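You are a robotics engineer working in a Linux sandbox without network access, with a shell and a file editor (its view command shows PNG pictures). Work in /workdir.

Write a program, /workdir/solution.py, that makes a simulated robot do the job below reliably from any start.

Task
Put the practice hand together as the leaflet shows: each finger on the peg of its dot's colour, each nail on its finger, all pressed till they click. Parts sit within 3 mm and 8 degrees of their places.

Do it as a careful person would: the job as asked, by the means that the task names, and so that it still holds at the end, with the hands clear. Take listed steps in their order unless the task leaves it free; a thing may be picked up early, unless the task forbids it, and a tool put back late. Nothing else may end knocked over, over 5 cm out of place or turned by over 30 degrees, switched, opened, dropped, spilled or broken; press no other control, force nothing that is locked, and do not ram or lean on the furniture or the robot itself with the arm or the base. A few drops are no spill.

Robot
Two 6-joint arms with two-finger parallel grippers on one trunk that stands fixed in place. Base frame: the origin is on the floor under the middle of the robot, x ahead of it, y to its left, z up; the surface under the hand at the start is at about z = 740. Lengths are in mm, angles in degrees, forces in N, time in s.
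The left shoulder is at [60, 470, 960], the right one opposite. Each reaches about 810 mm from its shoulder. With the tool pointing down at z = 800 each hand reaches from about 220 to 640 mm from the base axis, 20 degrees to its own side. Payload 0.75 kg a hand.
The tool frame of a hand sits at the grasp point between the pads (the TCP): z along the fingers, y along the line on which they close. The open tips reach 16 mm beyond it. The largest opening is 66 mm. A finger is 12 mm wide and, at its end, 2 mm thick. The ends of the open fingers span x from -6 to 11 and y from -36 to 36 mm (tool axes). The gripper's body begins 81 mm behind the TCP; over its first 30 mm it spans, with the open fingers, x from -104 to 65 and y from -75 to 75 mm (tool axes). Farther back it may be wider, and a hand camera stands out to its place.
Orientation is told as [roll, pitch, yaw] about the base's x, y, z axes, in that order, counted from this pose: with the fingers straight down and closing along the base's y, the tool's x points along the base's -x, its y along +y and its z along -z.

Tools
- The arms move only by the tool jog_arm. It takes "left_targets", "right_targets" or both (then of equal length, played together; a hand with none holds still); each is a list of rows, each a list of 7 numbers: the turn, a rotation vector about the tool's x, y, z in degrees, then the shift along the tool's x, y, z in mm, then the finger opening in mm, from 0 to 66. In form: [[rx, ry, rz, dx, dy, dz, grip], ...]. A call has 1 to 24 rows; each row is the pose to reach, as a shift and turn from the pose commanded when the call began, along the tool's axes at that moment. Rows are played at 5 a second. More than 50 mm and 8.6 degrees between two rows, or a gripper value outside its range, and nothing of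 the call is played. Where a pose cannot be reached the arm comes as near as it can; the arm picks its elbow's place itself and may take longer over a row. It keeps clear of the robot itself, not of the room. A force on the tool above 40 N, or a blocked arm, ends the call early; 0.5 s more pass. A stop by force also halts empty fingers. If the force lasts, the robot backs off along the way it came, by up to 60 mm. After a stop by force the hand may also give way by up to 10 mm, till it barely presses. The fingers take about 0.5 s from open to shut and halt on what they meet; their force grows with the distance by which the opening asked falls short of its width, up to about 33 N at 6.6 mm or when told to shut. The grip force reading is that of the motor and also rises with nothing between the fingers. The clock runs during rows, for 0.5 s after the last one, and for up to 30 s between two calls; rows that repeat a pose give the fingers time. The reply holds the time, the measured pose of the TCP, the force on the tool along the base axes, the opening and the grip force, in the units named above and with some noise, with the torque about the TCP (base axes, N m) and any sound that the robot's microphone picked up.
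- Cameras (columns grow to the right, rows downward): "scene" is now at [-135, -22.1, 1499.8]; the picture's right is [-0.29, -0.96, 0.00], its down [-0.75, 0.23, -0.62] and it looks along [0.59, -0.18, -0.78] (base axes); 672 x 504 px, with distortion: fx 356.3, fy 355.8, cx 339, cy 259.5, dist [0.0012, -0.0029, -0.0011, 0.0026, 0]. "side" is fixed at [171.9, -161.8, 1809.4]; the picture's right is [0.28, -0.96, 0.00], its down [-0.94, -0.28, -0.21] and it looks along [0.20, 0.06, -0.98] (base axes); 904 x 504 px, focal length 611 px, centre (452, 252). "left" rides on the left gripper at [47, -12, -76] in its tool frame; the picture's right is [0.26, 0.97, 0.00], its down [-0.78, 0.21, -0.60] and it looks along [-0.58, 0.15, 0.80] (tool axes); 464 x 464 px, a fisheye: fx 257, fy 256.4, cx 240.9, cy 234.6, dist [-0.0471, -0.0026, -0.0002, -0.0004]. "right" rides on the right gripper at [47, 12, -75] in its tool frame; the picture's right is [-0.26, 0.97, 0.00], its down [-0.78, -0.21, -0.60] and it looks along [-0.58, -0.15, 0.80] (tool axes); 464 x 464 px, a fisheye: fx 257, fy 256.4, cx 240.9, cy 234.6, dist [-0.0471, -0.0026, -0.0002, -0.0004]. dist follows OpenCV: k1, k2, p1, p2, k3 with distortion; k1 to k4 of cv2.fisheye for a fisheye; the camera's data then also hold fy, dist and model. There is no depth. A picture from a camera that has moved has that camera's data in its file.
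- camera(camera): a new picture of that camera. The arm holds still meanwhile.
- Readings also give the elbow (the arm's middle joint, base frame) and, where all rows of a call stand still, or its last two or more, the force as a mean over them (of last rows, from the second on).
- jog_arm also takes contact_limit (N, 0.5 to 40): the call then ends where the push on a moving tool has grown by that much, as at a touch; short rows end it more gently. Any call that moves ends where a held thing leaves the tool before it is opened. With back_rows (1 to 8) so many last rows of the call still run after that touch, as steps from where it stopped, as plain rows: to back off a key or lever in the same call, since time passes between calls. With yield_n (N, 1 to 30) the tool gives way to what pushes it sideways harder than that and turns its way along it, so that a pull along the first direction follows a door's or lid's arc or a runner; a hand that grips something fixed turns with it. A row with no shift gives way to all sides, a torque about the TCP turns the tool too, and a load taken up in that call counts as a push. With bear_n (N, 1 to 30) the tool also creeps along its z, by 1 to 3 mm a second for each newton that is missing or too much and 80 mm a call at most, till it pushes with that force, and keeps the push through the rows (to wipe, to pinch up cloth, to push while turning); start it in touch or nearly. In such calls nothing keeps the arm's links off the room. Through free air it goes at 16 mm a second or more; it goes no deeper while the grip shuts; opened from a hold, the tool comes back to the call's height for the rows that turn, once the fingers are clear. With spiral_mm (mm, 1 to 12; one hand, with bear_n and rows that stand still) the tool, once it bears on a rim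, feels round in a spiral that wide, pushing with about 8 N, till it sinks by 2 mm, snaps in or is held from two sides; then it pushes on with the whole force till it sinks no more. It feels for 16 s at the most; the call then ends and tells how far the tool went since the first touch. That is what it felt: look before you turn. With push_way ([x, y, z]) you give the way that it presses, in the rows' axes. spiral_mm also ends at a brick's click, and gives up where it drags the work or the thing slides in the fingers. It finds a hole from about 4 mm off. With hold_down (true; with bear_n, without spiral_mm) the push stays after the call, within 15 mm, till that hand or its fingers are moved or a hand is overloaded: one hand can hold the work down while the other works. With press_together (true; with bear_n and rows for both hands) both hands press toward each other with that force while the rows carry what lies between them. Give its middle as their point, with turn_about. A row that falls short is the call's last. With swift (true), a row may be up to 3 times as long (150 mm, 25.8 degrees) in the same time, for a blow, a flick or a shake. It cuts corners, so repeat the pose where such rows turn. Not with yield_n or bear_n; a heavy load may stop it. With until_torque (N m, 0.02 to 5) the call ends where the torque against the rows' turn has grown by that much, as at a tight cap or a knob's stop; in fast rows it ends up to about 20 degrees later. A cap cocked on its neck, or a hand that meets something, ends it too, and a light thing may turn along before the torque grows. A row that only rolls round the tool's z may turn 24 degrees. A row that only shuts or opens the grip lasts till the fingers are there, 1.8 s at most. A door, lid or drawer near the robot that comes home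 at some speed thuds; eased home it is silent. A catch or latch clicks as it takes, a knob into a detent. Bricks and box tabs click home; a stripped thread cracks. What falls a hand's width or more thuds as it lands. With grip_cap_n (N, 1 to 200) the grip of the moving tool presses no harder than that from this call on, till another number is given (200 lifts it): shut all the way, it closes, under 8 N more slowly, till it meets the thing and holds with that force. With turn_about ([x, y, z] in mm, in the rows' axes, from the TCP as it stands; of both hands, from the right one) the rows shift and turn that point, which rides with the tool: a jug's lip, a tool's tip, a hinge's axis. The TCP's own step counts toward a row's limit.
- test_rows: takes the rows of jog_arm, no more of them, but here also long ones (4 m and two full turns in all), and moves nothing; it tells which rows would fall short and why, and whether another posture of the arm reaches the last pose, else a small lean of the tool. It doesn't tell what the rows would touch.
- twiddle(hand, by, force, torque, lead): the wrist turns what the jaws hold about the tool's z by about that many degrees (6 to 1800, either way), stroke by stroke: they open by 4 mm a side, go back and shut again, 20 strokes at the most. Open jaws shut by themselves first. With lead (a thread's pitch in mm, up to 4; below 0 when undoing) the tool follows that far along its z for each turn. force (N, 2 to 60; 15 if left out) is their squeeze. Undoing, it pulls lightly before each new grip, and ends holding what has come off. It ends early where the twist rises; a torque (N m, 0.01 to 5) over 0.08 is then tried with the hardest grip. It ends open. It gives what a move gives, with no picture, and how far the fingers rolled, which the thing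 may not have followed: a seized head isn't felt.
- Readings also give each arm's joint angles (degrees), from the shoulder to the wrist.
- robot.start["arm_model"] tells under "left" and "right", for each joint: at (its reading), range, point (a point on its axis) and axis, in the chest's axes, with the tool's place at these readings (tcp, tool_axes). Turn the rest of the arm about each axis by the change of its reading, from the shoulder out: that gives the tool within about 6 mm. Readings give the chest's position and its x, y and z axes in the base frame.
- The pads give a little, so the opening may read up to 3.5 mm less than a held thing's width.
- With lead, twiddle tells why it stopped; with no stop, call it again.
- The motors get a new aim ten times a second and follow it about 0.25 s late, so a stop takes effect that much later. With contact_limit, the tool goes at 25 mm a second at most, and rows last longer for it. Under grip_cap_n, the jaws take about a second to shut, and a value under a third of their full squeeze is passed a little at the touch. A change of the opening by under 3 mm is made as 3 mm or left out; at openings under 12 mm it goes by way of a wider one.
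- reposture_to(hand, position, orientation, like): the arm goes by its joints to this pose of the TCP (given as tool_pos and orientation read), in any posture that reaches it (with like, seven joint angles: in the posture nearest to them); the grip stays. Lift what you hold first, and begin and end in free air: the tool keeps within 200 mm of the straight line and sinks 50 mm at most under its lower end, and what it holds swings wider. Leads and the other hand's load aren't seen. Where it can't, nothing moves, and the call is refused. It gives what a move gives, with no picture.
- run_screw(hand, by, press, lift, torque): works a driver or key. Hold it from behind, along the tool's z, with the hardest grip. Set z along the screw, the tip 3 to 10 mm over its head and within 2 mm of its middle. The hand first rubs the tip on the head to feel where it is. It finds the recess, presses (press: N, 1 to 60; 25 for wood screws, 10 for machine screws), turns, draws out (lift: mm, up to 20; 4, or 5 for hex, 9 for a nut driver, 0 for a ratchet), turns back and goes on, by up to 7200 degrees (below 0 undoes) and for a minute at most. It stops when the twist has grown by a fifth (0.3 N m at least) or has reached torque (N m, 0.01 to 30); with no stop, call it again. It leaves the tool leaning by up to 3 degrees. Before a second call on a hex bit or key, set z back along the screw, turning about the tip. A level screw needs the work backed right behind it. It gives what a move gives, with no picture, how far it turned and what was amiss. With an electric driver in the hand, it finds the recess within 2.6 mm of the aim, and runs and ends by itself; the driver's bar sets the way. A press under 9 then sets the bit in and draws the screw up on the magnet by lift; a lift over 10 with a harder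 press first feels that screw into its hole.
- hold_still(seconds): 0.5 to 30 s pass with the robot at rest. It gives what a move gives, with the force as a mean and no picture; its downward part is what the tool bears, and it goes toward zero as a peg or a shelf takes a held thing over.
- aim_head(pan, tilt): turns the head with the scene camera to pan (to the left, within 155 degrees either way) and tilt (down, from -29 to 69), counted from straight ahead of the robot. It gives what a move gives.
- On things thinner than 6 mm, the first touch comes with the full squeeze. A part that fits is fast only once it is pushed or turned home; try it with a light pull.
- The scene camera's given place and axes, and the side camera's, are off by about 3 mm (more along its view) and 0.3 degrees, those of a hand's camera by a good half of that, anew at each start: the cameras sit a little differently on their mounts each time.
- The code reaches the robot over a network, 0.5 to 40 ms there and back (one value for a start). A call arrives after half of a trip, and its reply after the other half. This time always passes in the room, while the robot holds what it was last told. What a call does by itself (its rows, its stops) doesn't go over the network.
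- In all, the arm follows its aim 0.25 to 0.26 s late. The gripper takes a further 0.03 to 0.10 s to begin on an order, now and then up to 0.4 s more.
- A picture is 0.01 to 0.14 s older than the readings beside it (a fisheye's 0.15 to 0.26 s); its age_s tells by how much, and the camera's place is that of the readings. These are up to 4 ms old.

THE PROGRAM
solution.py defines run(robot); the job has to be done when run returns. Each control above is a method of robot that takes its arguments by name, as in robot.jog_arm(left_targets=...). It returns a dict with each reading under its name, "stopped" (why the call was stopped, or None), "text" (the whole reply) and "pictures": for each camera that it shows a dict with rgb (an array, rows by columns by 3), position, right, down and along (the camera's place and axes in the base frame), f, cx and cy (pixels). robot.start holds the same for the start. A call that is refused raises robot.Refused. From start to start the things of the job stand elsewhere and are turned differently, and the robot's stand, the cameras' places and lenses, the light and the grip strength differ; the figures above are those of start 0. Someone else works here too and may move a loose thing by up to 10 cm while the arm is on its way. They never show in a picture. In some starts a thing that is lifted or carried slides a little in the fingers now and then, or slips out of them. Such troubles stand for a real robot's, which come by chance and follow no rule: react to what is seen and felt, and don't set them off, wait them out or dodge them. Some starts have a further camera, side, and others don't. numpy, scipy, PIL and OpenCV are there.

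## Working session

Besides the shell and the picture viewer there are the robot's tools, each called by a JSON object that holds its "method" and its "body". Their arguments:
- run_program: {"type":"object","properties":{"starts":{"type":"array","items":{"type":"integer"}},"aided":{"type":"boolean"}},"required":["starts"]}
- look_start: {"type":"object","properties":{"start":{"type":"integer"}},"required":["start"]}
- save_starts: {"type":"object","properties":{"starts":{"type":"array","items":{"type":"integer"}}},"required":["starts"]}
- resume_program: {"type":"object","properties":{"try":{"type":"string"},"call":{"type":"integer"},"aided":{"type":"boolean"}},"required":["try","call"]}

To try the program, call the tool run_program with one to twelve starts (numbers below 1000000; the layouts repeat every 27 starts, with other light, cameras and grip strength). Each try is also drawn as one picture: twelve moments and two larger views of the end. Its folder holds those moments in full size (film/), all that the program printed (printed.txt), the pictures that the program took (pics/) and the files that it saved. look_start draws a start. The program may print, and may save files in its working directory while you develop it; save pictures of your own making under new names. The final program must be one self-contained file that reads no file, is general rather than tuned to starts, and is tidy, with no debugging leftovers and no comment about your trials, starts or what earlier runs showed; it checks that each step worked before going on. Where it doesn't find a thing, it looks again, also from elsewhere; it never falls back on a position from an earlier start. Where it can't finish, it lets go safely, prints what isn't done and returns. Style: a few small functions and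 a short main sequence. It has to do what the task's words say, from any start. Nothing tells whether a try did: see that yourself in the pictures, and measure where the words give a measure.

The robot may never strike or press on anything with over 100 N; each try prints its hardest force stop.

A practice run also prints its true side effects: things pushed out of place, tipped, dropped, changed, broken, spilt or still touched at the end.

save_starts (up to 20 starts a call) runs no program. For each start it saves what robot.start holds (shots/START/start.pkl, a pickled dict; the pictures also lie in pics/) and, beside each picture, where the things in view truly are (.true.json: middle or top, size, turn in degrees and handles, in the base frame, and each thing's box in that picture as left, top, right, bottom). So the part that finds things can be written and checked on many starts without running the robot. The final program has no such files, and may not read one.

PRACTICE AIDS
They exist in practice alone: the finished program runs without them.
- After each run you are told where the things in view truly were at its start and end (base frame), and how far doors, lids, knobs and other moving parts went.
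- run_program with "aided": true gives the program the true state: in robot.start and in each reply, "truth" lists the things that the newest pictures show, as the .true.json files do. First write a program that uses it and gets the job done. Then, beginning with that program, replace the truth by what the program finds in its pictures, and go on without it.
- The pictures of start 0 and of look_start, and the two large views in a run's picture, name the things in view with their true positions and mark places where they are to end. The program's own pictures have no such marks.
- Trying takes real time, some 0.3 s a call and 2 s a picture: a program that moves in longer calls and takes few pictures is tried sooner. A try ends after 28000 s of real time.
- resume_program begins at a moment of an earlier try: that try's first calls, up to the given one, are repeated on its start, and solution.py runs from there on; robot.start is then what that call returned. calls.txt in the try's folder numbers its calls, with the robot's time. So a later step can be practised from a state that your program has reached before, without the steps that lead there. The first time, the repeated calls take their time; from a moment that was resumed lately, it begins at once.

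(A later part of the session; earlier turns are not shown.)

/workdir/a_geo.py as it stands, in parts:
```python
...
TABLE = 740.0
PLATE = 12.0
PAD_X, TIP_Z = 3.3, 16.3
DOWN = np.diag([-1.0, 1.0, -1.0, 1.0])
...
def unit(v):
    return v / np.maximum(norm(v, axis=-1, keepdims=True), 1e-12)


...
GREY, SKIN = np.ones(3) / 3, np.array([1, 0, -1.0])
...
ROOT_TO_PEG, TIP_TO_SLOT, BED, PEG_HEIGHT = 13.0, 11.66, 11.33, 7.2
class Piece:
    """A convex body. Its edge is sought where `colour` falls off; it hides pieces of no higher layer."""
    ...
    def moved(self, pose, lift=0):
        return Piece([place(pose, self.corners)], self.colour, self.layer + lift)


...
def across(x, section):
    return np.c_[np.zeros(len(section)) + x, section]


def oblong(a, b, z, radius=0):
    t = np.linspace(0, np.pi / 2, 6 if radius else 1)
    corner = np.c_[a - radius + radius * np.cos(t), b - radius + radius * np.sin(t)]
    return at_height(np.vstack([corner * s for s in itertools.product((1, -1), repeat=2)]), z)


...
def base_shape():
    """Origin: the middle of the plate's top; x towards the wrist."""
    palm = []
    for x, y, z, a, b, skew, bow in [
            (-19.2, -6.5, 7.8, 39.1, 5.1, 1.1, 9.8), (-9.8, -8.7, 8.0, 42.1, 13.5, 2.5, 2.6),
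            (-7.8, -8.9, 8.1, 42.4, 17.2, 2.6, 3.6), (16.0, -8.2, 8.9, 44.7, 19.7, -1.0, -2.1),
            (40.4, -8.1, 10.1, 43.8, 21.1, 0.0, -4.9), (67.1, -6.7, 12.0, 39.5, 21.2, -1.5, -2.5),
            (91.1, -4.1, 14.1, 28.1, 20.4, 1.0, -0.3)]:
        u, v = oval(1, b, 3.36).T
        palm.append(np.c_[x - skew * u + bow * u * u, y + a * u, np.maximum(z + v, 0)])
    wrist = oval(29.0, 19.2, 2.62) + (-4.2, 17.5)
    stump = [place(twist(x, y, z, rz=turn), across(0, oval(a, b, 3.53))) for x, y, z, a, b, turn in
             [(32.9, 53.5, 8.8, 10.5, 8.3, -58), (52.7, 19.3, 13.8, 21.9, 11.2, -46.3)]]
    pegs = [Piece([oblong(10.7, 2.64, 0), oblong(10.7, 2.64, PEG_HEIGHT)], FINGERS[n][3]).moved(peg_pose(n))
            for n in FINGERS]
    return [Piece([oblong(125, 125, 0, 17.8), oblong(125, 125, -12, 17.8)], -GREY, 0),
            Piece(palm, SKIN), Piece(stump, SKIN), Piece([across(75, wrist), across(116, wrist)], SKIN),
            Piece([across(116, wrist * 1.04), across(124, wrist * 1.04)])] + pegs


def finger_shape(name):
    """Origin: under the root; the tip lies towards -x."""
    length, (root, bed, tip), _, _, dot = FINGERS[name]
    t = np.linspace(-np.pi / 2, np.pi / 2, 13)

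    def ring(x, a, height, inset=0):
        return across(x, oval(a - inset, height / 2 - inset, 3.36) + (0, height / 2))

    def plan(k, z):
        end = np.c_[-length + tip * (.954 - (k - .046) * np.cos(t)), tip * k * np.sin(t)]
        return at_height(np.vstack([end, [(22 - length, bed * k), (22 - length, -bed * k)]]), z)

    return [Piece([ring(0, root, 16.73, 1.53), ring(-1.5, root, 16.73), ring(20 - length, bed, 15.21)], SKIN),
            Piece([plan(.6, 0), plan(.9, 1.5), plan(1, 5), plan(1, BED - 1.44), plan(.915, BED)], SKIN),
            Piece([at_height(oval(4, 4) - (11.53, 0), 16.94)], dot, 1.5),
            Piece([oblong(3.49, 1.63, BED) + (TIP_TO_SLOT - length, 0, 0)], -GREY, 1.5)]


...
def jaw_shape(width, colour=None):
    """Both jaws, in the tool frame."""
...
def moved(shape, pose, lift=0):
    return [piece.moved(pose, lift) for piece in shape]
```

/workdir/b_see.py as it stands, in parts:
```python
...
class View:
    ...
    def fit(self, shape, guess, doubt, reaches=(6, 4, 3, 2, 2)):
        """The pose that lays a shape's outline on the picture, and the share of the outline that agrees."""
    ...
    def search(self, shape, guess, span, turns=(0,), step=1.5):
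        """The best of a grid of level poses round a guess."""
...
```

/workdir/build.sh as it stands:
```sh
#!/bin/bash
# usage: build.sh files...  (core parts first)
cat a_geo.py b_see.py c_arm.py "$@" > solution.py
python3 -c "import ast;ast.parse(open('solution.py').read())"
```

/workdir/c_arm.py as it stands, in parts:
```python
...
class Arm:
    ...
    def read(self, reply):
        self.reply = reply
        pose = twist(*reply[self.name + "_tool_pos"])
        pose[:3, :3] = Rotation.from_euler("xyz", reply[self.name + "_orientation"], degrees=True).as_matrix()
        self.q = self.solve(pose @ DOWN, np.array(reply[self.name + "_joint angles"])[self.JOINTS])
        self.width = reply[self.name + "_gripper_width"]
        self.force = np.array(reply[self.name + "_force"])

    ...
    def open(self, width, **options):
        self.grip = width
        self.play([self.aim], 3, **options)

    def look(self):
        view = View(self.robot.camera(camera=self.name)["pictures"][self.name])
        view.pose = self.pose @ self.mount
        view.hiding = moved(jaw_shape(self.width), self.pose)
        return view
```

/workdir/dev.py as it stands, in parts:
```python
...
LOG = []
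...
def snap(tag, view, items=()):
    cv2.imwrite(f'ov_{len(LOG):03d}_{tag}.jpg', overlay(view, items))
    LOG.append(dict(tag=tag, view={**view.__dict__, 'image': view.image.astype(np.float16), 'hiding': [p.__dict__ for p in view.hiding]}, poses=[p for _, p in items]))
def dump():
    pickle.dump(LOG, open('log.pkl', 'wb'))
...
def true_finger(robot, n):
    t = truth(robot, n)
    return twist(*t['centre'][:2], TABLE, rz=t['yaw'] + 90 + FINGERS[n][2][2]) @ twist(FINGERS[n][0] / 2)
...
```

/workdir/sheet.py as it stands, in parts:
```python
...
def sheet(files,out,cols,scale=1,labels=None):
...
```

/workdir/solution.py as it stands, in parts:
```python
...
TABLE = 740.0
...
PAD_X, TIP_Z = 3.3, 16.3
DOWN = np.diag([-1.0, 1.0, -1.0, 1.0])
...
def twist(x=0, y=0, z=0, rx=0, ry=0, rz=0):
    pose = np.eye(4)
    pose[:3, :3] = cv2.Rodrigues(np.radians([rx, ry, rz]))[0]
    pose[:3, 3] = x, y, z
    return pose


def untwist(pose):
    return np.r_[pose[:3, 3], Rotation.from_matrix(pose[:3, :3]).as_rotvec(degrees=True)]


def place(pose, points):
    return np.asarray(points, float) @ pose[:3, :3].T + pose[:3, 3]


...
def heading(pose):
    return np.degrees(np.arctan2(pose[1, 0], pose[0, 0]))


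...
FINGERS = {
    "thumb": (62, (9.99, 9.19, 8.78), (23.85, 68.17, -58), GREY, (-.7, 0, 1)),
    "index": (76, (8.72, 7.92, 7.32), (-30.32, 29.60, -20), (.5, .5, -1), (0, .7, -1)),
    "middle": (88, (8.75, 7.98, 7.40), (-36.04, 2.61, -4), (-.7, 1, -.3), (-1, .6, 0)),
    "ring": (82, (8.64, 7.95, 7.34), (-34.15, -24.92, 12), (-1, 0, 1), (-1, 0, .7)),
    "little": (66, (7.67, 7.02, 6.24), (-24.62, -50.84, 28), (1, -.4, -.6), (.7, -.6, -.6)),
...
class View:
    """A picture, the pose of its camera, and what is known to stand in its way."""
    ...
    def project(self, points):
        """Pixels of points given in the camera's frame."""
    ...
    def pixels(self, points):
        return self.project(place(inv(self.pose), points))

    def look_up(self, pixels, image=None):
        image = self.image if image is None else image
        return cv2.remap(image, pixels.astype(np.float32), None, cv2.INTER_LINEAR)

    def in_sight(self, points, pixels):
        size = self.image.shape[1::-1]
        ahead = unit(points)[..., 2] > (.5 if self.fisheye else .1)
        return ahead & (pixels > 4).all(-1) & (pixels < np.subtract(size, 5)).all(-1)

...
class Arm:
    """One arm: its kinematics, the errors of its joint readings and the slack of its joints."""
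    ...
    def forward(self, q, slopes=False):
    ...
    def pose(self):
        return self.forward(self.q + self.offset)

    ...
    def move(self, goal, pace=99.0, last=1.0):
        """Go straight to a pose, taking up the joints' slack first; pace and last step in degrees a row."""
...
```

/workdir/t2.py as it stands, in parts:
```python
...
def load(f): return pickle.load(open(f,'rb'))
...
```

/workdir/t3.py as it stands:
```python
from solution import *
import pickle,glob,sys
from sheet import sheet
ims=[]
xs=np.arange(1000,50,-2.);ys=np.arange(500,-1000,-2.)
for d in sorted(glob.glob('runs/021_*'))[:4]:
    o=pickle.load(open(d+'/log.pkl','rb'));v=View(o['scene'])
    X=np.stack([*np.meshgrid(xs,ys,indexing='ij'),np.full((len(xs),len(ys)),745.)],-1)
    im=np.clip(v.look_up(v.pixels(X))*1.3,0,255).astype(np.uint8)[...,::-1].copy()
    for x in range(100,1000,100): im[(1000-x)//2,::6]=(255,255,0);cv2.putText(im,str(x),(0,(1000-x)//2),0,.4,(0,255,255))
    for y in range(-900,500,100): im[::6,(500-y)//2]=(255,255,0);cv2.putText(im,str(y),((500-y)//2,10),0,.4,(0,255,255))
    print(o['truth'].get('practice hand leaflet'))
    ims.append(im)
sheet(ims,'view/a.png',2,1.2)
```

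View /workdir/start0/pics/000_scene.png

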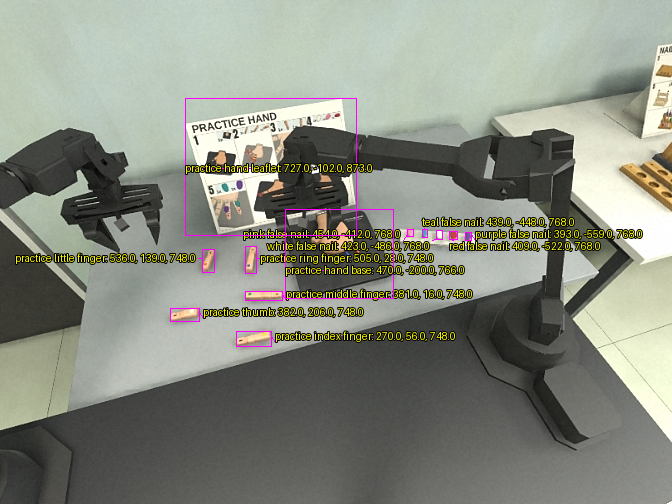

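```bash
cd /workdir; python3 -c "
import pickle
o=pickle.load(open('runs/021_start30/log.pkl','rb'))
for k,t in o['truth'].items(): print(t)
print({k:v for k,v in o['scene'].items() if k!='rgb'})
"; ls runs | tail -30; cat sheet.py ov.py; python3 t3.py
```

```text
{'name': 'practice thumb', 'centre': [520.0, -171.0, 748.0], 'size': [63.0, 50.0, 17.0], 'yaw': -174.0, 'tilt': 0, 'foot_top_z': [740.0, 757.0]}
{'name': 'red false nail', 'centre': [495.0, -726.0, 768.0], 'size': [27.0, 24.0, 11.0], 'yaw': -27.0, 'tilt': 0, 'foot_top_z': [763.0, 774.0]}
{'name': 'practice index finger', 'centre': [579.0, 144.0, 748.0], 'size': [42.0, 77.0, 17.0], 'yaw': 145.0, 'tilt': 0, 'foot_top_z': [740.0, 757.0]}
{'name': 'pink false nail', 'centre': [484.0, -607.0, 768.0], 'size': [19.0, 28.0, 11.0], 'yaw': -65.0, 'tilt': 0, 'foot_top_z': [763.0, 774.0]}
{'name': 'practice middle finger', 'centre': [356.0, 58.0, 748.0], 'size': [23.0, 89.0, 17.0], 'yaw': -153.0, 'tilt': 0, 'foot_top_z': [740.0, 757.0]}
{'name': 'white false nail', 'centre': [491.0, -687.0, 768.0], 'size': [17.0, 28.0, 11.0], 'yaw': -81.0, 'tilt': 0, 'foot_top_z': [763.0, 774.0]}
{'name': 'practice ring finger', 'centre': [403.0, -65.0, 748.0], 'size': [33.0, 83.0, 17.0], 'yaw': 79.0, 'tilt': 0, 'foot_top_z': [740.0, 757.0]}
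{'name': 'purple false nail', 'centre': [498.0, -766.0, 768.0], 'size': [17.0, 29.0, 11.0], 'yaw': -97.0, 'tilt': 0, 'foot_top_z': [763.0, 774.0]}
{'name': 'practice little finger', 'centre': [559.0, -51.0, 748.0], 'size': [44.0, 65.0, 17.0], 'yaw': 120.0, 'tilt': 0, 'foot_top_z': [740.0, 757.0]}
{'name': 'teal false nail', 'centre': [488.0, -646.0, 768.0], 'size': [20.0, 27.0, 11.0], 'yaw': -113.0, 'tilt': 0, 'foot_top_z': [763.0, 774.0]}
{'name': 'nail holder', 'centre': [496.0, -686.0, 755.0], 'size': [210.0, 48.0, 30.0], 'yaw': -85.0, 'tilt': 0, 'foot_top_z': [740.0, 770.0]}
{'name': 'practice hand base', 'centre': [470.0, -350.0, 766.0], 'size': [250.0, 250.0, 53.0], 'yaw': -90.0, 'tilt': 0, 'foot_top_z': [740.0, 793.0]}
{'name': 'practice hand leaflet', 'centre': [772.0, -462.0, 873.0], 'size': [420.0, 193.0, 265.0], 'yaw': -101.0, 'tilt': 0, 'foot_top_z': [740.0, 1005.0]}
{'position': array([-134.4,  -19.4, 1499.5]), 'right': array([-0.2584, -0.966 ,  0.    ]), 'down': array([-0.7606,  0.2034, -0.6165]), 'along': array([ 0.5956, -0.1593, -0.7873]), 'f': 331.3, 'cx': 339.0, 'cy': 259.5, 'fy': 330.8, 'dist': array([ 0.0012, -0.0029, -0.0011,  0.0026,  0.    ]), 'model': 'radial', 'age_s': 0.027}
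003_start0
004_start0
005_start0
006_start0
006_start10
006_start4
007_start0
008_start0
009_start12
009_start20
010_start0
011_start0
012_start0
013_start0
014_start0
015_start0
015_start5
016_start0
016_start5
017_start0
018_start0
019_start0
020_start0
021_start30
021_start31
021_start32
021_start33
021_start34
021_start35
import cv2,sys,numpy as np
def sheet(files,out,cols,scale=1,labels=None):
    ims=[]
    for i,f in enumerate(files):
        im=cv2.imread(f) if isinstance(f,str) else f.copy()
        if scale!=1: im=cv2.resize(im,None,fx=scale,fy=scale,interpolation=cv2.INTER_AREA if scale<1 else cv2.INTER_CUBIC)
        if labels is not None: cv2.putText(im,str(labels[i]),(4,18),0,0.6,(0,0,255),2)
        ims.append(im)
    h=max(i.shape[0] for i in ims);w=max(i.shape[1] for i in ims)
    rows=(len(ims)+cols-1)//cols
    S=np.zeros((rows*h,cols*w,3),np.uint8)
    for i,im in enumerate(ims):
        S[i//cols*h:i//cols*h+im.shape[0],i%cols*w:i%cols*w+im.shape[1]]=im
    cv2.imwrite(out,S)
import sys,glob
from sheet import sheet
f=sorted(glob.glob(sys.argv[1]+'/ov_*.jpg'))
if len(sys.argv)>2: f=[x for x in f if eval(sys.argv[2],dict(i=int(x.split('ov_')[1][:3]),t=x.split('ov_')[1][4:-4]))]
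cols=int(sys.argv[3]) if len(sys.argv)>3 else 4
sheet(f,'view/a.png',cols,min(1,1800/cols/928),[x.split('ov_')[1][:-4] for x in f])
{'name': 'practice hand leaflet', 'centre': [772.0, -462.0, 873.0], 'size': [420.0, 193.0, 265.0], 'yaw': -101.0, 'tilt': 0, 'foot_top_z': [740.0, 1005.0]}
{'name': 'practice hand leaflet', 'centre': [696.0, -95.0, 873.0], 'size': [420.0, 193.0, 265.0], 'yaw': -100.0, 'tilt': 0, 'foot_top_z': [740.0, 1005.0]}
{'name': 'practice hand leaflet', 'centre': [798.0, -380.0, 873.0], 'size': [420.0, 193.0, 265.0], 'yaw': -86.0, 'tilt': 0, 'foot_top_z': [740.0, 1005.0]}
{'name': 'practice hand leaflet', 'centre': [784.0, -293.0, 873.0], 'size': [420.0, 193.0, 265.0], 'yaw': -96.0, 'tilt': 0, 'foot_top_z': [740.0, 1005.0]}
```

View /workdir/view/a.png

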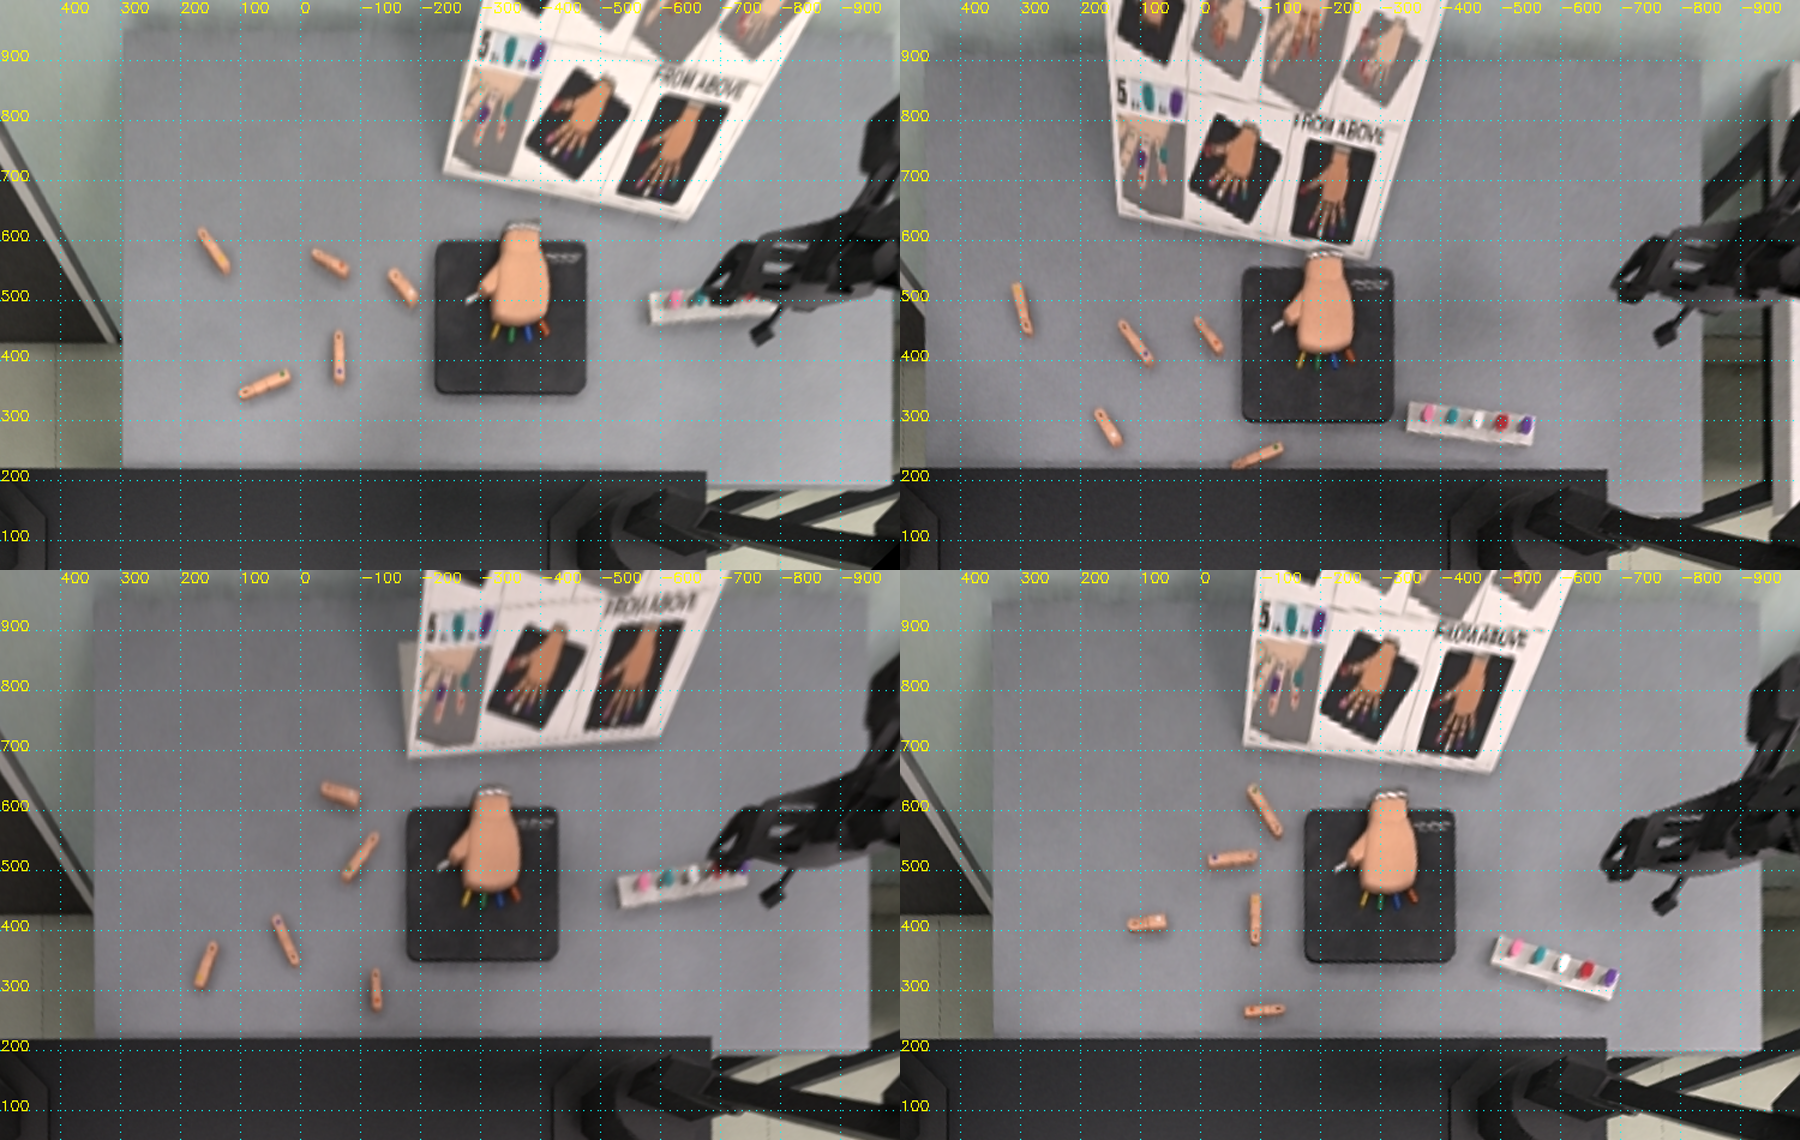

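```bash
cd /workdir; grep -h -m1 -E '^[0-9] \[' runs/01[5-8]*/printed.txt | head; python3 - <<'E'
from solution import *
import pickle
from sheet import sheet
s=pickle.load(open('shots/0/start.pkl','rb'))
print(s['arm_model']['right'])
print(s['pictures'].keys())
ims=[]
xs=np.arange(400,-100,-1.);ys=np.arange(200,-700,-1.)
for z in (760,800):
  for c in ('scene','side'):
    v=View(s['pictures'][c])
    X=np.stack([*np.meshgrid(xs,ys,indexing='ij'),np.full((len(xs),len(ys)),float(z))],-1)
    im=v.look_up(v.pixels(X))
    col=im[:,250:300].mean((1,2)); d=np.abs(np.diff(col)); print(z,c,xs[d.argmax()])
    ims.append(np.clip(im*1.3,0,255).astype(np.uint8)[...,::-1].copy())
sheet(ims,'view/a.png',2,.8)
E
```

```text
4 [   0.      0.17   -0.03    1.17    0.83    3.35  465.35 -194.95    0.9 ] [0.07 0.39 0.3  0.14 0.07 0.05]
{'at': [52.85, 20.87, 0.0, 76.05, 0.12, 84.04, 52.56], 'range': [[-175.0, 175.0], [-104.0, 70.0], [0.0, 0.0], [2.0, 178.0], [-175.0, 175.0], [-105.0, 126.0], [-175.0, 175.0]], 'point': [[60.0, -470.0, -48.0], [60.0, -470.0, 0.0], [60.0, -470.0, 0.0], [158.2, -340.5, 259.1], [278.1, -182.2, 235.0], [338.0, -103.1, 223.0], [336.8, -104.4, 118.3]], 'axis': [[0.0, 0.0, 1.0], [-0.797, 0.6039, 0.0], [0.0, 0.0, 0.0], [-0.797, 0.6039, 0.0], [0.5996, 0.7912, -0.1204], [-0.7969, 0.6042, 0.0021], [-0.0118, -0.012, -0.9999]], 'slides': [False, False, False, False, False, False, False], 'tcp': [335.7, -105.5, 23.3], 'tool_axes': [[-0.9999, -0.0039, 0.011], [-0.004, 0.9999, -0.012], [-0.011, -0.012, -0.9999]]}
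dict_keys(['scene', 'right', 'left', 'side'])
760 scene 213.0
760 side 371.0
800 scene 194.0
800 side 363.0
```

View /workdir/view/a.png

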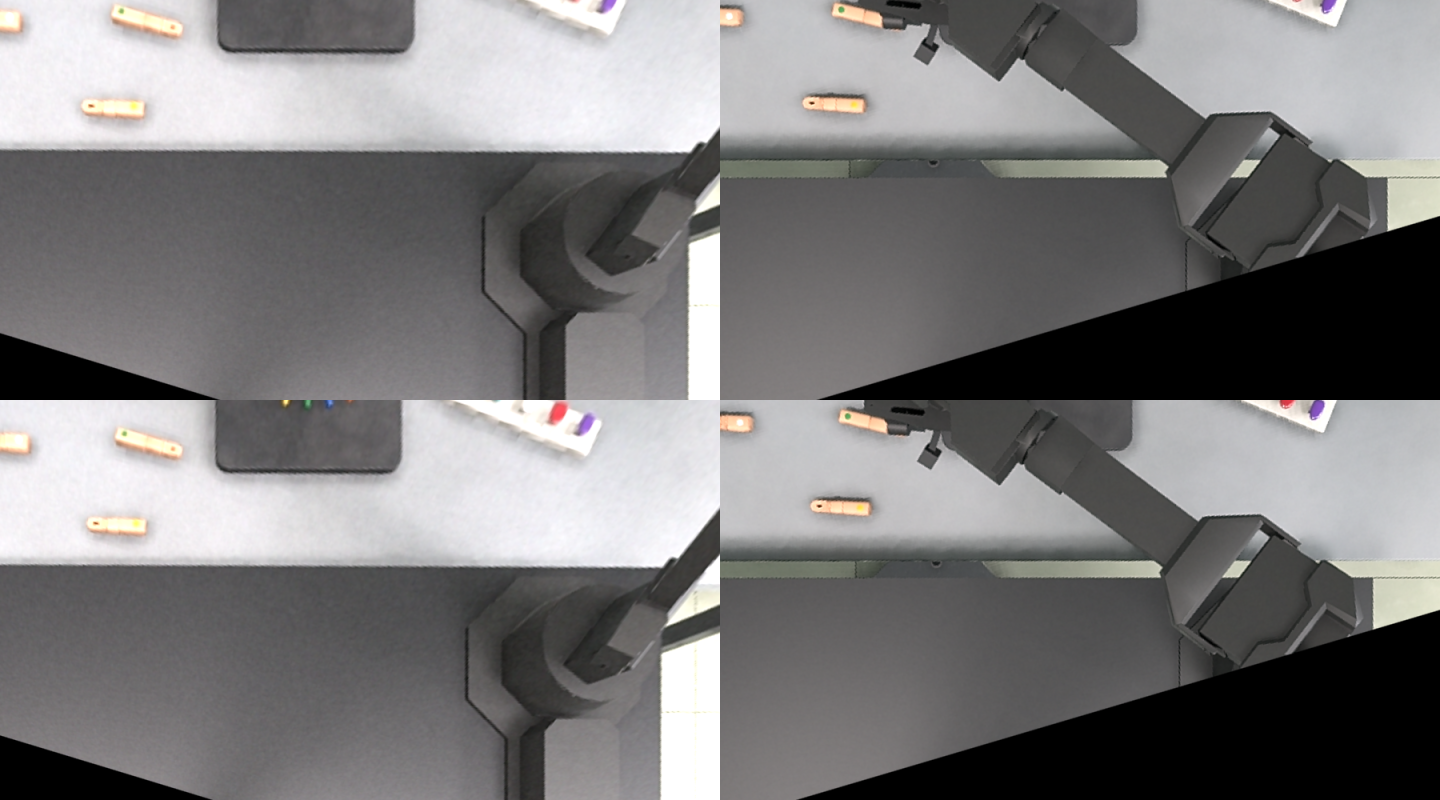

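```bash
cd /workdir; cat > x6.py <<'E'
def run(robot):
    A = Arm(robot, 'right'); Lf = Arm(robot, 'left')
    Lf.move(twist(250, 600, 1000) @ DOWN)
    A.move(twist(330, -100, 900) @ DOWN)
    first = True
    for rz, ry, rx in [(0,0,0),(45,0,0),(90,0,0),(135,0,0),(180,0,0),(-90,0,0),(0,15,0),(0,30,0),(180,-15,0),(180,-30,0),(90,0,10),(90,25,0),(90,-25,0)]:
        goals = [twist(x, -100, 743) @ twist(rz=rz) @ twist(ry=ry) @ twist(rx=rx) @ twist(z=TIP_Z) @ DOWN for x in np.arange(330, 179, -10)]
        o = inv(A.forward(A.aim))
        mid = twist(330, -100, 800, rz=rz / 2) @ DOWN
        rows = [[*np.roll(untwist(o @ g), 3).tolist(), 30.] for g in [mid] + goals]
        r = robot.test_rows(right_targets=rows)
        if first: print(r.keys()); first = False
        print(rz, ry, rx, r['text'][:700])
E
./build.sh dev.py x6.py; python3 - <<'E'
from solution import *
import pickle,glob,json
for s in range(27):
    T={}
    for f in glob.glob(f'shots/{s}/pics/*.true.json'):
        j=json.load(open(f)); j=j if isinstance(j,list) else j.get('things',j)
        for t in j: T[t['name']]=t
    if s==0: print(list(T.values())[0])
    o=[]
    for n in FINGERS:
        t=[t for k,t in T.items() if n in k]
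        if not t: o.append(n+' ?'); continue
        t=t[0];F=twist(*t['centre'][:2], TABLE, rz=t['yaw'] + 90 + FINGERS[n][2][2]) @ twist(FINGERS[n][0] / 2 -15)
        if F[0,3]<300: o.append(f'{n} {F[0,3]:.0f},{F[1,3]:.0f},{heading(F):.0f}')
    print(s,o)
E
```

```text
{'name': 'practice thumb', 'centre': [382.0, 206.0, 748.0], 'size': [63.0, 50.0, 17.0], 'yaw': -125.0, 'tilt': 0, 'foot_top_z': [740.0, 757.0], 'box': [205, 87, 260, 116]}
0 ['index 269,33,-93']
1 ['thumb 243,137,-108']
2 ['index 298,283,-163']
3 []
4 ['thumb 270,136,-148', 'middle 246,-127,-67']
5 ['little 277,-125,-178']
6 ['little 261,-88,96']
7 ['index 291,213,112']
8 ['middle 288,-0,-168']
9 ['middle 283,137,107', 'ring 255,222,-87']
10 []
11 ['middle 206,48,172']
12 ['middle 261,33,37', 'ring 263,132,19']
13 ['middle 229,2,94']
14 []
15 ['ring 220,-50,-104']
16 ['thumb 227,-52,-159']
17 []
18 ['ring 247,44,98']
19 ['ring 278,218,-84']
20 ['ring 257,-74,171', 'little 247,79,-12']
21 ['middle 251,-17,-82', 'ring 249,316,108']
22 []
23 ['ring 228,129,121']
24 []
25 []
26 ['middle 265,67,76']
```

{"method": "run_program", "body": {"starts": [0], "aided": true}}

```text
start 0: the program ran to its end; ended at 9 s after 16 calls; force stops 0; side effects: none; picture: runs/022_start0/film.png
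truly, at the start (base frame, mm): practice thumb middle [382.0, 206.0, 748.0], turned -125.0 degrees; red false nail middle [409.0, -522.0, 768.0], turned -54.0 degrees; practice index finger middle [270.0, 56.0, 748.0], turned -163.0 degrees; pink false nail middle [454.0, -412.0, 768.0], turned -92.0 degrees; practice middle finger middle [381.0, 16.0, 748.0], turned -10.0 degrees; white false nail middle [423.0, -486.0, 768.0], turned -108.0 degrees; practice ring finger middle [505.0, 28.0, 748.0], turned 61.0 degrees; purple false nail middle [393.0, -559.0, 768.0], turned -124.0 degrees; practice little finger middle [536.0, 139.0, 748.0], turned 41.0 degrees; teal false nail middle [439.0, -448.0, 768.0], turned -140.0 degrees; practice hand base middle [470.0, -200.0, 766.0], turned -90.0 degrees; practice hand leaflet middle [727.0, -102.0, 873.0], turned -89.0 degrees
truly, at the end (base frame, mm): practice thumb middle [382.0, 206.0, 748.0], turned -125.0 degrees; red false nail middle [409.0, -522.0, 768.0], turned -54.0 degrees; practice index finger middle [270.0, 56.0, 748.0], turned -163.0 degrees; pink false nail middle [454.0, -412.0, 768.0], turned -92.0 degrees; practice middle finger middle [381.0, 16.0, 748.0], turned -10.0 degrees; white false nail middle [423.0, -486.0, 768.0], turned -108.0 degrees; practice ring finger middle [505.0, 28.0, 748.0], turned 61.0 degrees; purple false nail middle [393.0, -559.0, 768.0], turned -124.0 degrees; practice little finger middle [536.0, 139.0, 748.0], turned 41.0 degrees; teal false nail middle [439.0, -448.0, 768.0], turned -140.0 degrees; practice hand base middle [470.0, -200.0, 766.0], turned -90.0 degrees; practice hand leaflet middle [727.0, -102.0, 873.0], turned -89.0 degrees; nail holder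 middle [429.0, -488.0, 755.0], turned -112.0 degrees
hand would fall short', 'truth', 'pictures'])
0 0 0 right hand would fall short: row 16, 17 (row 16: the arm would meet the robot's body; short by 12.0 mm and 0.0 degrees; no clear posture reaches the last pose from here)
45 0 0 right hand would fall short: row 12, 13, 14, 15, 16, 17 (row 12: the arm would meet the robot's body; short by 6.0 mm and 0.0 degrees; no clear posture reaches the last pose from here)
90 0 0 right hand would fall short: row 12, 13, 14, 15, 16, 17 (row 12: the arm would meet the robot's body; short by 6.0 mm and 0.0 degrees; no clear posture reaches the last pose from here)
135 0 0 right hand would fall short: row 12, 13, 14, 15, 16, 17 (row 12: the arm would meet the robot's body; short by 6.0 mm and 0.0 degrees; no clear posture reaches the last pose from here)
180 0 0 right hand would fall short: row 16, 17 (row 16: the arm would meet the robot's body; short by 13.0 mm and 0.0 degrees; no clear posture reaches the last pose from here)
-90 0 0 right hand would fall short: row 12, 13, 14, 15, 16, 17 (row 12: the arm would meet the robot's body; short by 6.0 mm and 0.0 degrees; no clear posture reaches the last pose from here)
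0 15 0 right hand would fall short: row 17 (row 17: the arm would meet the robot's body; short by 5.0 mm and 0.0 degrees; no clear posture reaches the last pose from here)
0 30 0 every row is in reach
180 -15 0 right hand would fall short: row 2, 3, 4, 5, 6, 7, 8, 9, 10, 11, 12, 13, 14, 15, 16, 17 (row 2: joint 6 at its end (1 is at the shoulder); short by 8.0 mm and 51.0 degrees; no clear posture reaches the last pose from here; it does with the tool turned by [-10.0, 11.0, 3.0] degrees about the base axes)
180 -30 0 right hand would fall short: row 2, 3, 4, 5, 6, 7, 8, 9, 10, 11, 12, 13, 14, 15, 16, 17 (row 2: joint 6 at its end (1 is at the shoulder); short by 8.0 mm and 49.0 degrees; another posture of the arm reaches the last pose)
90 0 10 right hand would fall short: row 14, 15, 16, 17 (row 14: the arm would meet the robot's body; short by 13.0 mm and 0.0 degrees; no clear posture reaches the last pose from here)
90 25 0 right hand would fall short: row 11, 12, 13, 14, 15, 16, 17 (row 11: the arm would meet the robot's body; short by 12.0 mm and 0.0 degrees; no clear posture reaches the last pose from here)
90 -25 0 right hand would fall short: row 11, 12, 13, 14, 15, 16, 17 (row 11: the arm would meet the robot's body; short by 12.0 mm and 0.0 degrees; no clear posture reaches the last pose from here)
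```

```bash
cd /workdir; cat > d_find.py <<'E'
# ----------------------------------------------------------------- finding

class Scene:
    """A picture laid flat on the table, and the rough places of the things in it."""

    STEP = 2.0
    GRID = np.stack(np.meshgrid(np.arange(180, 860, STEP), np.arange(-900, 480, STEP), TABLE + 9,
                                indexing="ij"), -1)[:, :, 0]

    def __init__(self, view):
        points = place(inv(view.pose), self.GRID)
        pixels = view.project(points)
        self.map = view.look_up(pixels) * view.in_sight(points, pixels)[..., None]
        self.light = self.map.mean(2)
        self.table = np.median(self.light[30:210, 200:550])
        self.leaflet = None
        self.fingers = self.skin_patches()

    def patches(self, mask):
        mask = cv2.morphologyEx(mask.astype(np.uint8), cv2.MORPH_CLOSE, np.ones((3, 3)))
        rims = cv2.findContours(mask, cv2.RETR_EXTERNAL, cv2.CHAIN_APPROX_NONE)[0]
        return [self.GRID[c[:, 0, 1], c[:, 0, 0], :2].astype(np.float32) for c in rims if len(c) > 12]

    def skin_patches(self):
        """The middle and length of each patch of skin that is a finger's size."""
        red, green, blue = self.map.transpose(2, 0, 1)
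        found = []
        for patch in self.patches((red - blue > .22 * self.light + 6) & (green > blue)):
            middle, (a, b), turn = cv2.minAreaRect(patch)
            if 40 < max(a, b) < 115 and 9 < min(a, b) < 42:
                found.append((twist(*middle, TABLE, rz=turn + 90 * (b > a)), max(a, b)))
        return found

    def rectangle(self, level, depth, width):
        """Where `level` best steps up into a rectangle on all four sides: that step, and the pose."""
        best = (-np.inf, None)
        a, b = round(depth / self.STEP / 2), round(width / self.STEP / 2)
        for turn in range(-60, 61, 3):
            warp = cv2.getRotationMatrix2D(np.array(level.shape[::-1]) / 2, -turn, 1)
            warp[1, 2] += 120
            turned = cv2.warpAffine(level, warp, (level.shape[1], level.shape[0] + 240), borderValue=np.nan)
            rows, columns = cv2.blur(np.nan_to_num(turned), (2 * b - 5, 3)), cv2.blur(np.nan_to_num(turned), (3, 2 * a - 5))
            steps = np.min([np.roll(band, side * (half - 3), axis) - np.roll(band, side * (half + 3), axis)
                            for band, half, axis in ((rows, a, 0), (columns, b, 1)) for side in (1, -1)], 0)
            _, step, _, cell = cv2.minMaxLoc(steps)
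            if step > best[0]:
                column, row = cv2.invertAffineTransform(warp) @ (*cell, 1)
                best = step, twist(*self.GRID[0, 0] + (row * self.STEP, column * self.STEP, -9), rz=turn)
        return best
E
./build.sh d_find.py dev.py; cat > t4.py <<'E'
from solution import *
import pickle,glob,json,sys,time
from sheet import sheet
def data():
    for d in sorted(glob.glob('runs/021_*')):
        o=pickle.load(open(d+'/log.pkl','rb')); yield d[-2:],o['scene'],o['truth']
    for s in range(30):
        T={}
        for f in glob.glob(f'shots/{s}/pics/*.true.json'):
            j=json.load(open(f)); j=j if isinstance(j,list) else j.get('things',j)
            for t in j: T[t['name']]=t
        yield s,pickle.load(open(f'shots/{s}/start.pkl','rb'))['pictures']['scene'],T
if __name__=='__main__':
  ims=[]
  for s,p,T in data():
    t0=time.time();S=Scene(View(p))
    k,b=S.rectangle(-np.clip(S.light/S.table,.4,.9)+.9,250,250)
    lv=np.clip((2*S.map.max(2)-S.map.min(2))/S.table,.6,1.6)
    k2,h=S.rectangle(lv,52,210)
    tb=T.get('practice hand base');th=T.get('nail holder')
    print(s,round(S.table),len(S.fingers),'base %.2f'%k,(b[:2,3]-tb['centre'][:2]).round(),round(heading(b)),'holder %.2f'%k2,th and ((h[:2,3]-th['centre'][:2]).round(),round(heading(h)-th['yaw']-90)),round(time.time()-t0,2))
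    ims.append(np.clip(S.map[::-1,::-1,::-1],0,255).astype(np.uint8))
  sheet(ims[6:],'view/a.png',5,.55)
E
python3 t4.py
```

```text
30 116 5 base 0.24 [-2.  4.] 0 holder 0.31 (array([261., 154.]), 55) 0.51
31 102 5 base 0.19 [2. 4.] 0 holder 0.40 (array([ 1., -0.]), 1) 0.5
32 96 5 base 0.19 [4. 0.] 0 holder 0.23 (array([  5., -10.]), -3) 0.48
33 108 5 base 0.28 [0. 2.] 0 holder 0.29 (array([4., 4.]), 0) 0.47
34 94 5 base 0.16 [ 2. -3.] 3 holder 0.22 (array([316., 166.]), -16) 0.46
35 100 5 base 0.24 [-2. -6.] 0 holder 0.37 (array([ 4., -7.]), 1) 0.52
0 163 6 base 0.15 [0. 0.] 0 holder 0.39 None 0.5
1 98 6 base 0.19 [8. 0.] 0 holder 0.26 None 0.47
2 116 5 base 0.10 [ 8. 10.] -12 holder 0.38 None 0.47
3 85 5 base 0.26 [2. 2.] 0 holder 0.32 None 0.46
4 103 6 base 0.21 [8. 6.] 0 holder 0.37 None 0.45
5 109 6 base 0.18 [-1.  3.] -3 holder 0.28 (array([-2., -8.]), 0) 0.47
6 100 6 base 0.19 [3. 4.] -3 holder 0.30 (array([5., 2.]), 0) 0.49
7 99 6 base 0.19 [-2.  2.] 0 holder 0.27 None 0.47
8 106 6 base 0.19 [7. 1.] 3 holder 0.36 None 0.51
9 119 5 base 0.22 [-6. -4.] 0 holder 0.42 None 0.48
10 101 6 base 0.24 [-6.  6.] 0 holder 0.24 None 0.48
11 109 5 base 0.22 [0. 0.] 0 holder 0.29 None 0.49
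12 114 6 base 0.21 [2. 2.] 0 holder 0.40 None 0.48
13 78 6 base 0.27 [-2. -2.] 0 holder 0.28 None 0.46
14 114 5 base 0.18 [ 4. -2.] -3 holder 0.23 None 0.44
15 95 8 base 0.29 [-4.  0.] 0 holder 0.31 None 0.45
16 79 8 base 0.20 [ 4. -4.] 0 holder 0.28 None 0.45
17 114 7 base 0.19 [-4. 10.] 0 holder 0.34 None 0.49
18 112 5 base 0.24 [-4. -2.] 0 holder 0.38 None 0.47Traceback (most recent call last):
  File "/workdir/t4.py", line 21, in <module>
    print(s,round(S.table),len(S.fingers),'base %.2f'%k,(b[:2,3]-tb['centre'][:2]).round(),round(heading(b)),'holder %.2f'%k2,th and ((h[:2,3]-th['centre'][:2]).round(),round(heading(h)-th['yaw']-90)),round(time.time()-t0,2))
                                                                 ~~^^^^^^^^^^
TypeError: 'NoneType' object is not subscriptable
```

View /workdir/view/a.png

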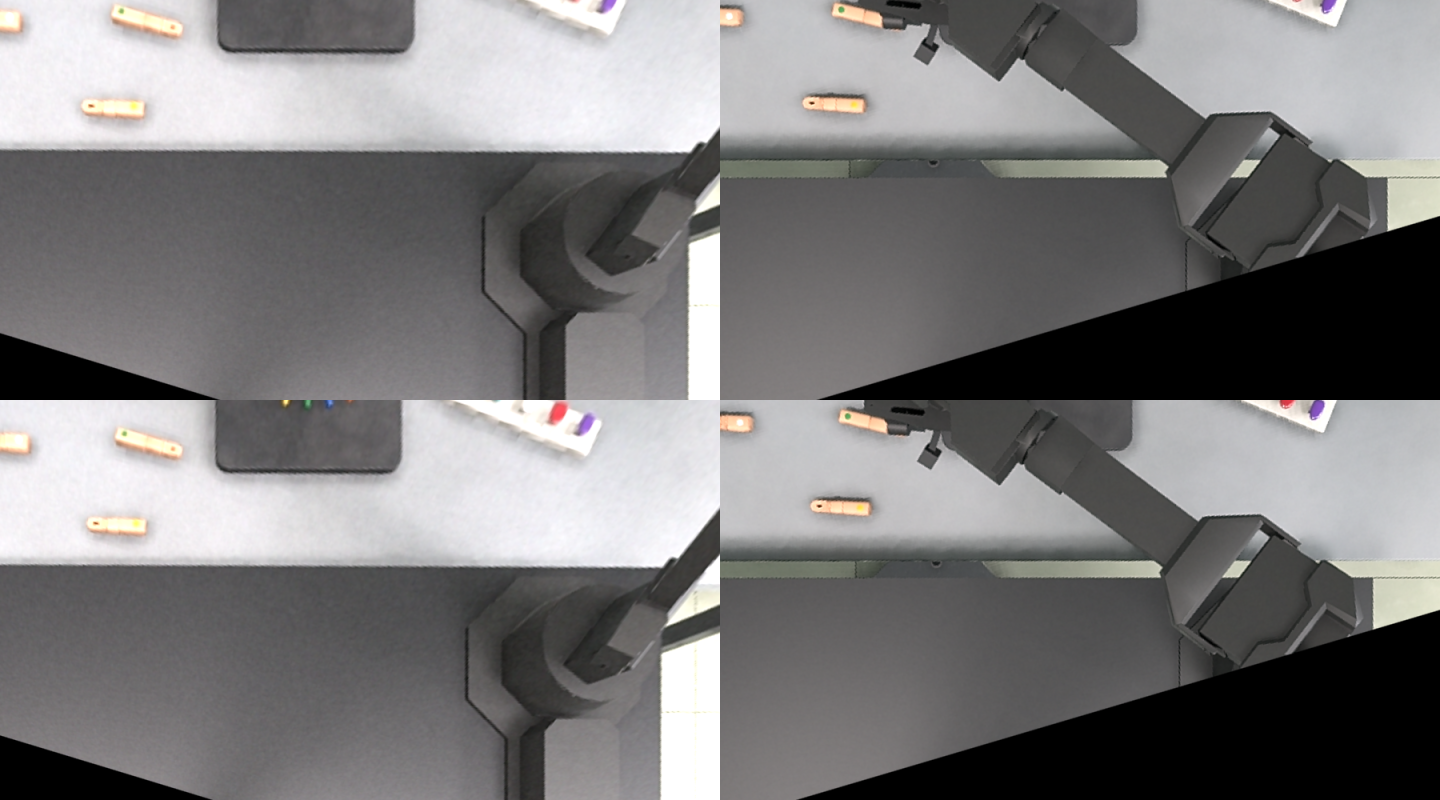

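```bash
cd /workdir; python3 - <<'E'
import re
s=open('a_geo.py').read()
s=s.replace('PLATE = 12.0','PLATE = 14.0')
s=s.replace('''    return [Piece([oblong(125, 125, 0, 17.8), oblong(125, 125, -12, 17.8)], -GREY, 0),
            Piece(palm, SKIN), Piece(stump, SKIN), Piece([across(75, wrist), across(116, wrist)], SKIN),
            Piece([across(116, wrist * 1.04), across(124, wrist * 1.04)])] + pegs''','''    return moved([Piece([oblong(125, 125, 0, 17.8), oblong(125, 125, -12, 17.8)], -GREY, 0),
            Piece(palm, SKIN), Piece(stump, SKIN), Piece([across(75, wrist), across(116, wrist)], SKIN),
            Piece([across(116, wrist * 1.04), across(124, wrist * 1.04)])] + pegs, np.diag([KB, KB, KB, 1]))''')
s=s.replace('''    return [Piece([ring(0, root''','''    return moved([Piece([ring(0, root''').replace('''(TIP_TO_SLOT - length, 0, 0)], -GREY, 1.5)]''','''(TIP_TO_SLOT - length, 0, 0)], -GREY, 1.5)], np.diag([KF, KF, KF, 1]))''')
s=s.replace('PAD_X, TIP_Z =','KB, KF = .991, 1.015\nPAD_X, TIP_Z =')
open('a_geo.py','w').write(s)
E
cat > d_find.py <<'E'
# ----------------------------------------------------------------- finding

BASE = base_shape()
STEP = 2.0
GRID = np.stack(np.meshgrid(np.arange(180, 860, STEP), np.arange(-900, 480, STEP), indexing="ij"), -1)


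def flatten(view):
    """A picture laid flat on the table."""
    points = place(inv(view.pose), np.dstack([GRID, np.full(GRID.shape[:2], TABLE + 9)]))
    pixels = view.project(points)
    return view.look_up(pixels) * view.in_sight(points, pixels)[..., None]


def patches(mask):
    mask = cv2.morphologyEx(mask.astype(np.uint8), cv2.MORPH_CLOSE, np.ones((3, 3)))
    rims = cv2.findContours(mask, cv2.RETR_EXTERNAL, cv2.CHAIN_APPROX_NONE)[0]
    return [GRID[c[:, 0, 1], c[:, 0, 0]].astype(np.float32) for c in rims if len(c) > 12]


def skin_patches(flat):
    """The pose of the middle, and the length, of each patch of skin that is a finger's size."""
    red, green, blue = flat.transpose(2, 0, 1)
    found = []
    for patch in patches((red - blue > .22 * flat.mean(2) + 6) & (green > blue)):
        middle, (a, b), turn = cv2.minAreaRect(patch)
        if 40 < max(a, b) < 115 and 9 < min(a, b) < 42:
            found.append((twist(*middle, TABLE, rz=turn + 90 * (b > a)), max(a, b)))
    return found


def rectangle(level, depth, width):
    """Where a map best steps up into a rectangle on all four sides: the step, and the pose."""
    best = (-np.inf, None)
    a, b = round(depth / STEP / 2), round(width / STEP / 2)
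    for turn in range(-60, 61, 3):
        warp = cv2.getRotationMatrix2D(np.array(level.shape[::-1]) / 2, -turn, 1) + [[0, 0, 0], [0, 0, 150]]
        turned = cv2.warpAffine(level, warp, (level.shape[1], level.shape[0] + 300), borderMode=cv2.BORDER_REPLICATE)
        bands = (cv2.blur(turned, (2 * b - 5, 3)), a, 0), (cv2.blur(turned, (3, 2 * a - 5)), b, 1)
        steps = np.min([np.roll(band, side * (half - 3), axis) - np.roll(band, side * (half + 3), axis)
                        for band, half, axis in bands for side in (1, -1)], 0)
        _, step, _, cell = cv2.minMaxLoc(steps)
        if step > best[0]:
            cell = cv2.invertAffineTransform(warp) @ (*cell, 1)
            best = step, twist(*GRID[0, 0] + cell[::-1] * STEP, TABLE, rz=turn)
    return best


def leaflet_foot(level):
    """The middle of the standing leaflet's front edge; x points behind it."""
    for patch in sorted(patches((level > 1.3) & (GRID[..., 0] > 450)), key=cv2.contourArea)[::-1]:
        left, right = (patch[(patch @ (-1.5, side)).argmax()] for side in (1, -1))
        if 350 < norm(left - right) < 480:
            return twist(*(left + right) / 2, TABLE, rz=np.degrees(np.arctan2(*(left - right) * (-1, 1))))
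    return None
E
cat > x7.py <<'E'
def lookout(arm, target, height=110, swing=0, back=80):
    """A pose in reach from which the hand camera sees a point on the table."""
    target, shoulder = np.array(target[:2]), arm.shoulder[:2]
    spot = target - twist(rz=swing)[:2, :2] @ unit(target - shoulder) * back - shoulder
    spot = shoulder + spot * min(1, 550 / norm(spot))
    return twist(*spot, TABLE + height, rz=np.degrees(np.arctan2(*(target - spot)[::-1]))) @ DOWN

def calibrate(arm, base):
    seen, x = [], np.r_[arm.offset, base[:2, 3], heading(base)]
    prior = x.copy()
    def misfit(x):
        thing = twist(x[6], x[7], base[2, 3], rz=x[8])
        return np.concatenate([(x - prior) / (1, 1, 1, 4, 4, 4, 4, 4, 1)] + [untwist(inv(thing) @ arm.forward(q + x[:6]) @ arm.mount @ m) / (.5, .5, .5, .15, .15, .15) for q, m in seen])
    for height, swing, lean in [(130, -25, twist()), (90, 15, twist(rz=15)), (90, -80, twist(rz=-15)), (90, -25, twist(ry=12))]:
        arm.move(lookout(arm, base[:3, 3], height, swing, 65) @ lean)
        view = arm.look()
        pose = twist(x[6], x[7], base[2, 3], rz=x[8])
        guess = view.search(BASE, pose, 12 if seen else 39, (-8, -4, 0, 4, 8), 3)
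        found, share = view.fit(BASE, guess, (10, 10, 10, 4, 4, 6), (14, 10, 8, 5, 3, 2, 2))
        snap('cal' + arm.name, view, [(BASE, found)])
        print(arm.name, 'cal', share, untwist(inv(pose) @ found))
        if share > .4:
            seen.append((arm.q, inv(view.pose) @ found))
            best = least_squares(misfit, x, loss='soft_l1'); x = best.x
            arm.offset = x[:6]
    print(len(seen), best.x, (best.fun[9:].reshape(-1, 6) * (.5, .5, .5, .15, .15, .15)).std(0))
    return twist(*x[6:8], base[2, 3], rz=x[8])

def park(A): A.move(twist(230, A.shoulder[1] * 1.55, 1040) @ DOWN)
def run(robot):
  try:
    R, L = arms = [Arm(robot, n) for n in ('right', 'left')]
    for A in arms:
        view = A.look(); view.hiding = []
        tool, share = view.fit(jaw_shape(A.width, -GREY), A.pose, (2, 2, 2, .1, .1, .1), (14, 10, 6, 3, 2))
        print('jaw', share, untwist(inv(A.pose) @ tool)); snap('jaw' + A.name, view, [(jaw_shape(A.width, -GREY), tool)])
        if share > .5: A.mount = inv(tool) @ view.pose
        park(A)
    robot.aim_head(pan=-15, tilt=52)
    r = robot.camera(camera='scene'); T = {t['name']: t for t in r['truth'] + robot.start['truth']}
    view = View(r['pictures']['scene']); flat = flatten(view); light = flat.mean(2); table = np.median(light[30:210, 200:550])
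    step, base = rectangle(-np.clip(light / table, .4, .9), 250, 250)
    base, share = view.fit(BASE, base @ twist(z=PLATE), (6, 6, .1, .1, .1, 3), (3, 2, 2))
    base = twist(*base[:2, 3], TABLE + PLATE, rz=heading(base))
    snap('scene', view, [(BASE, base)]); LOG[-1]['truth'] = T
    print('scene base', step, share, untwist(base), T['practice hand base']['centre'])
    base = calibrate(R, base)
    F = {n: true_finger(type('r', (), dict(start=dict(truth=list(T.values())))), n) for n in FINGERS}
    h = T.get('nail holder')
    if h:
        R.move(twist(z=60) @ R.pose); R.move(twist(*h['centre'][:2], 860, rz=h['yaw'] + 90) @ twist(-50) @ DOWN); snap('holder', R.look())
    for A in arms:
        if A is L: park(R); calibrate(L, base)
        for n, f in F.items():
            c = place(f, (-FINGERS[n][0] / 2, 0, 0))
            if (norm(c[:2] - R.shoulder[:2]) < 660) == (A is R):
                A.move(lookout(A, c)); snap('f_' + n, A.look(), [(finger_shape(n), f)])
    park(L)
  finally:
    dump()
E
./build.sh d_find.py dev.py x7.py
```

```text
(no output)
```

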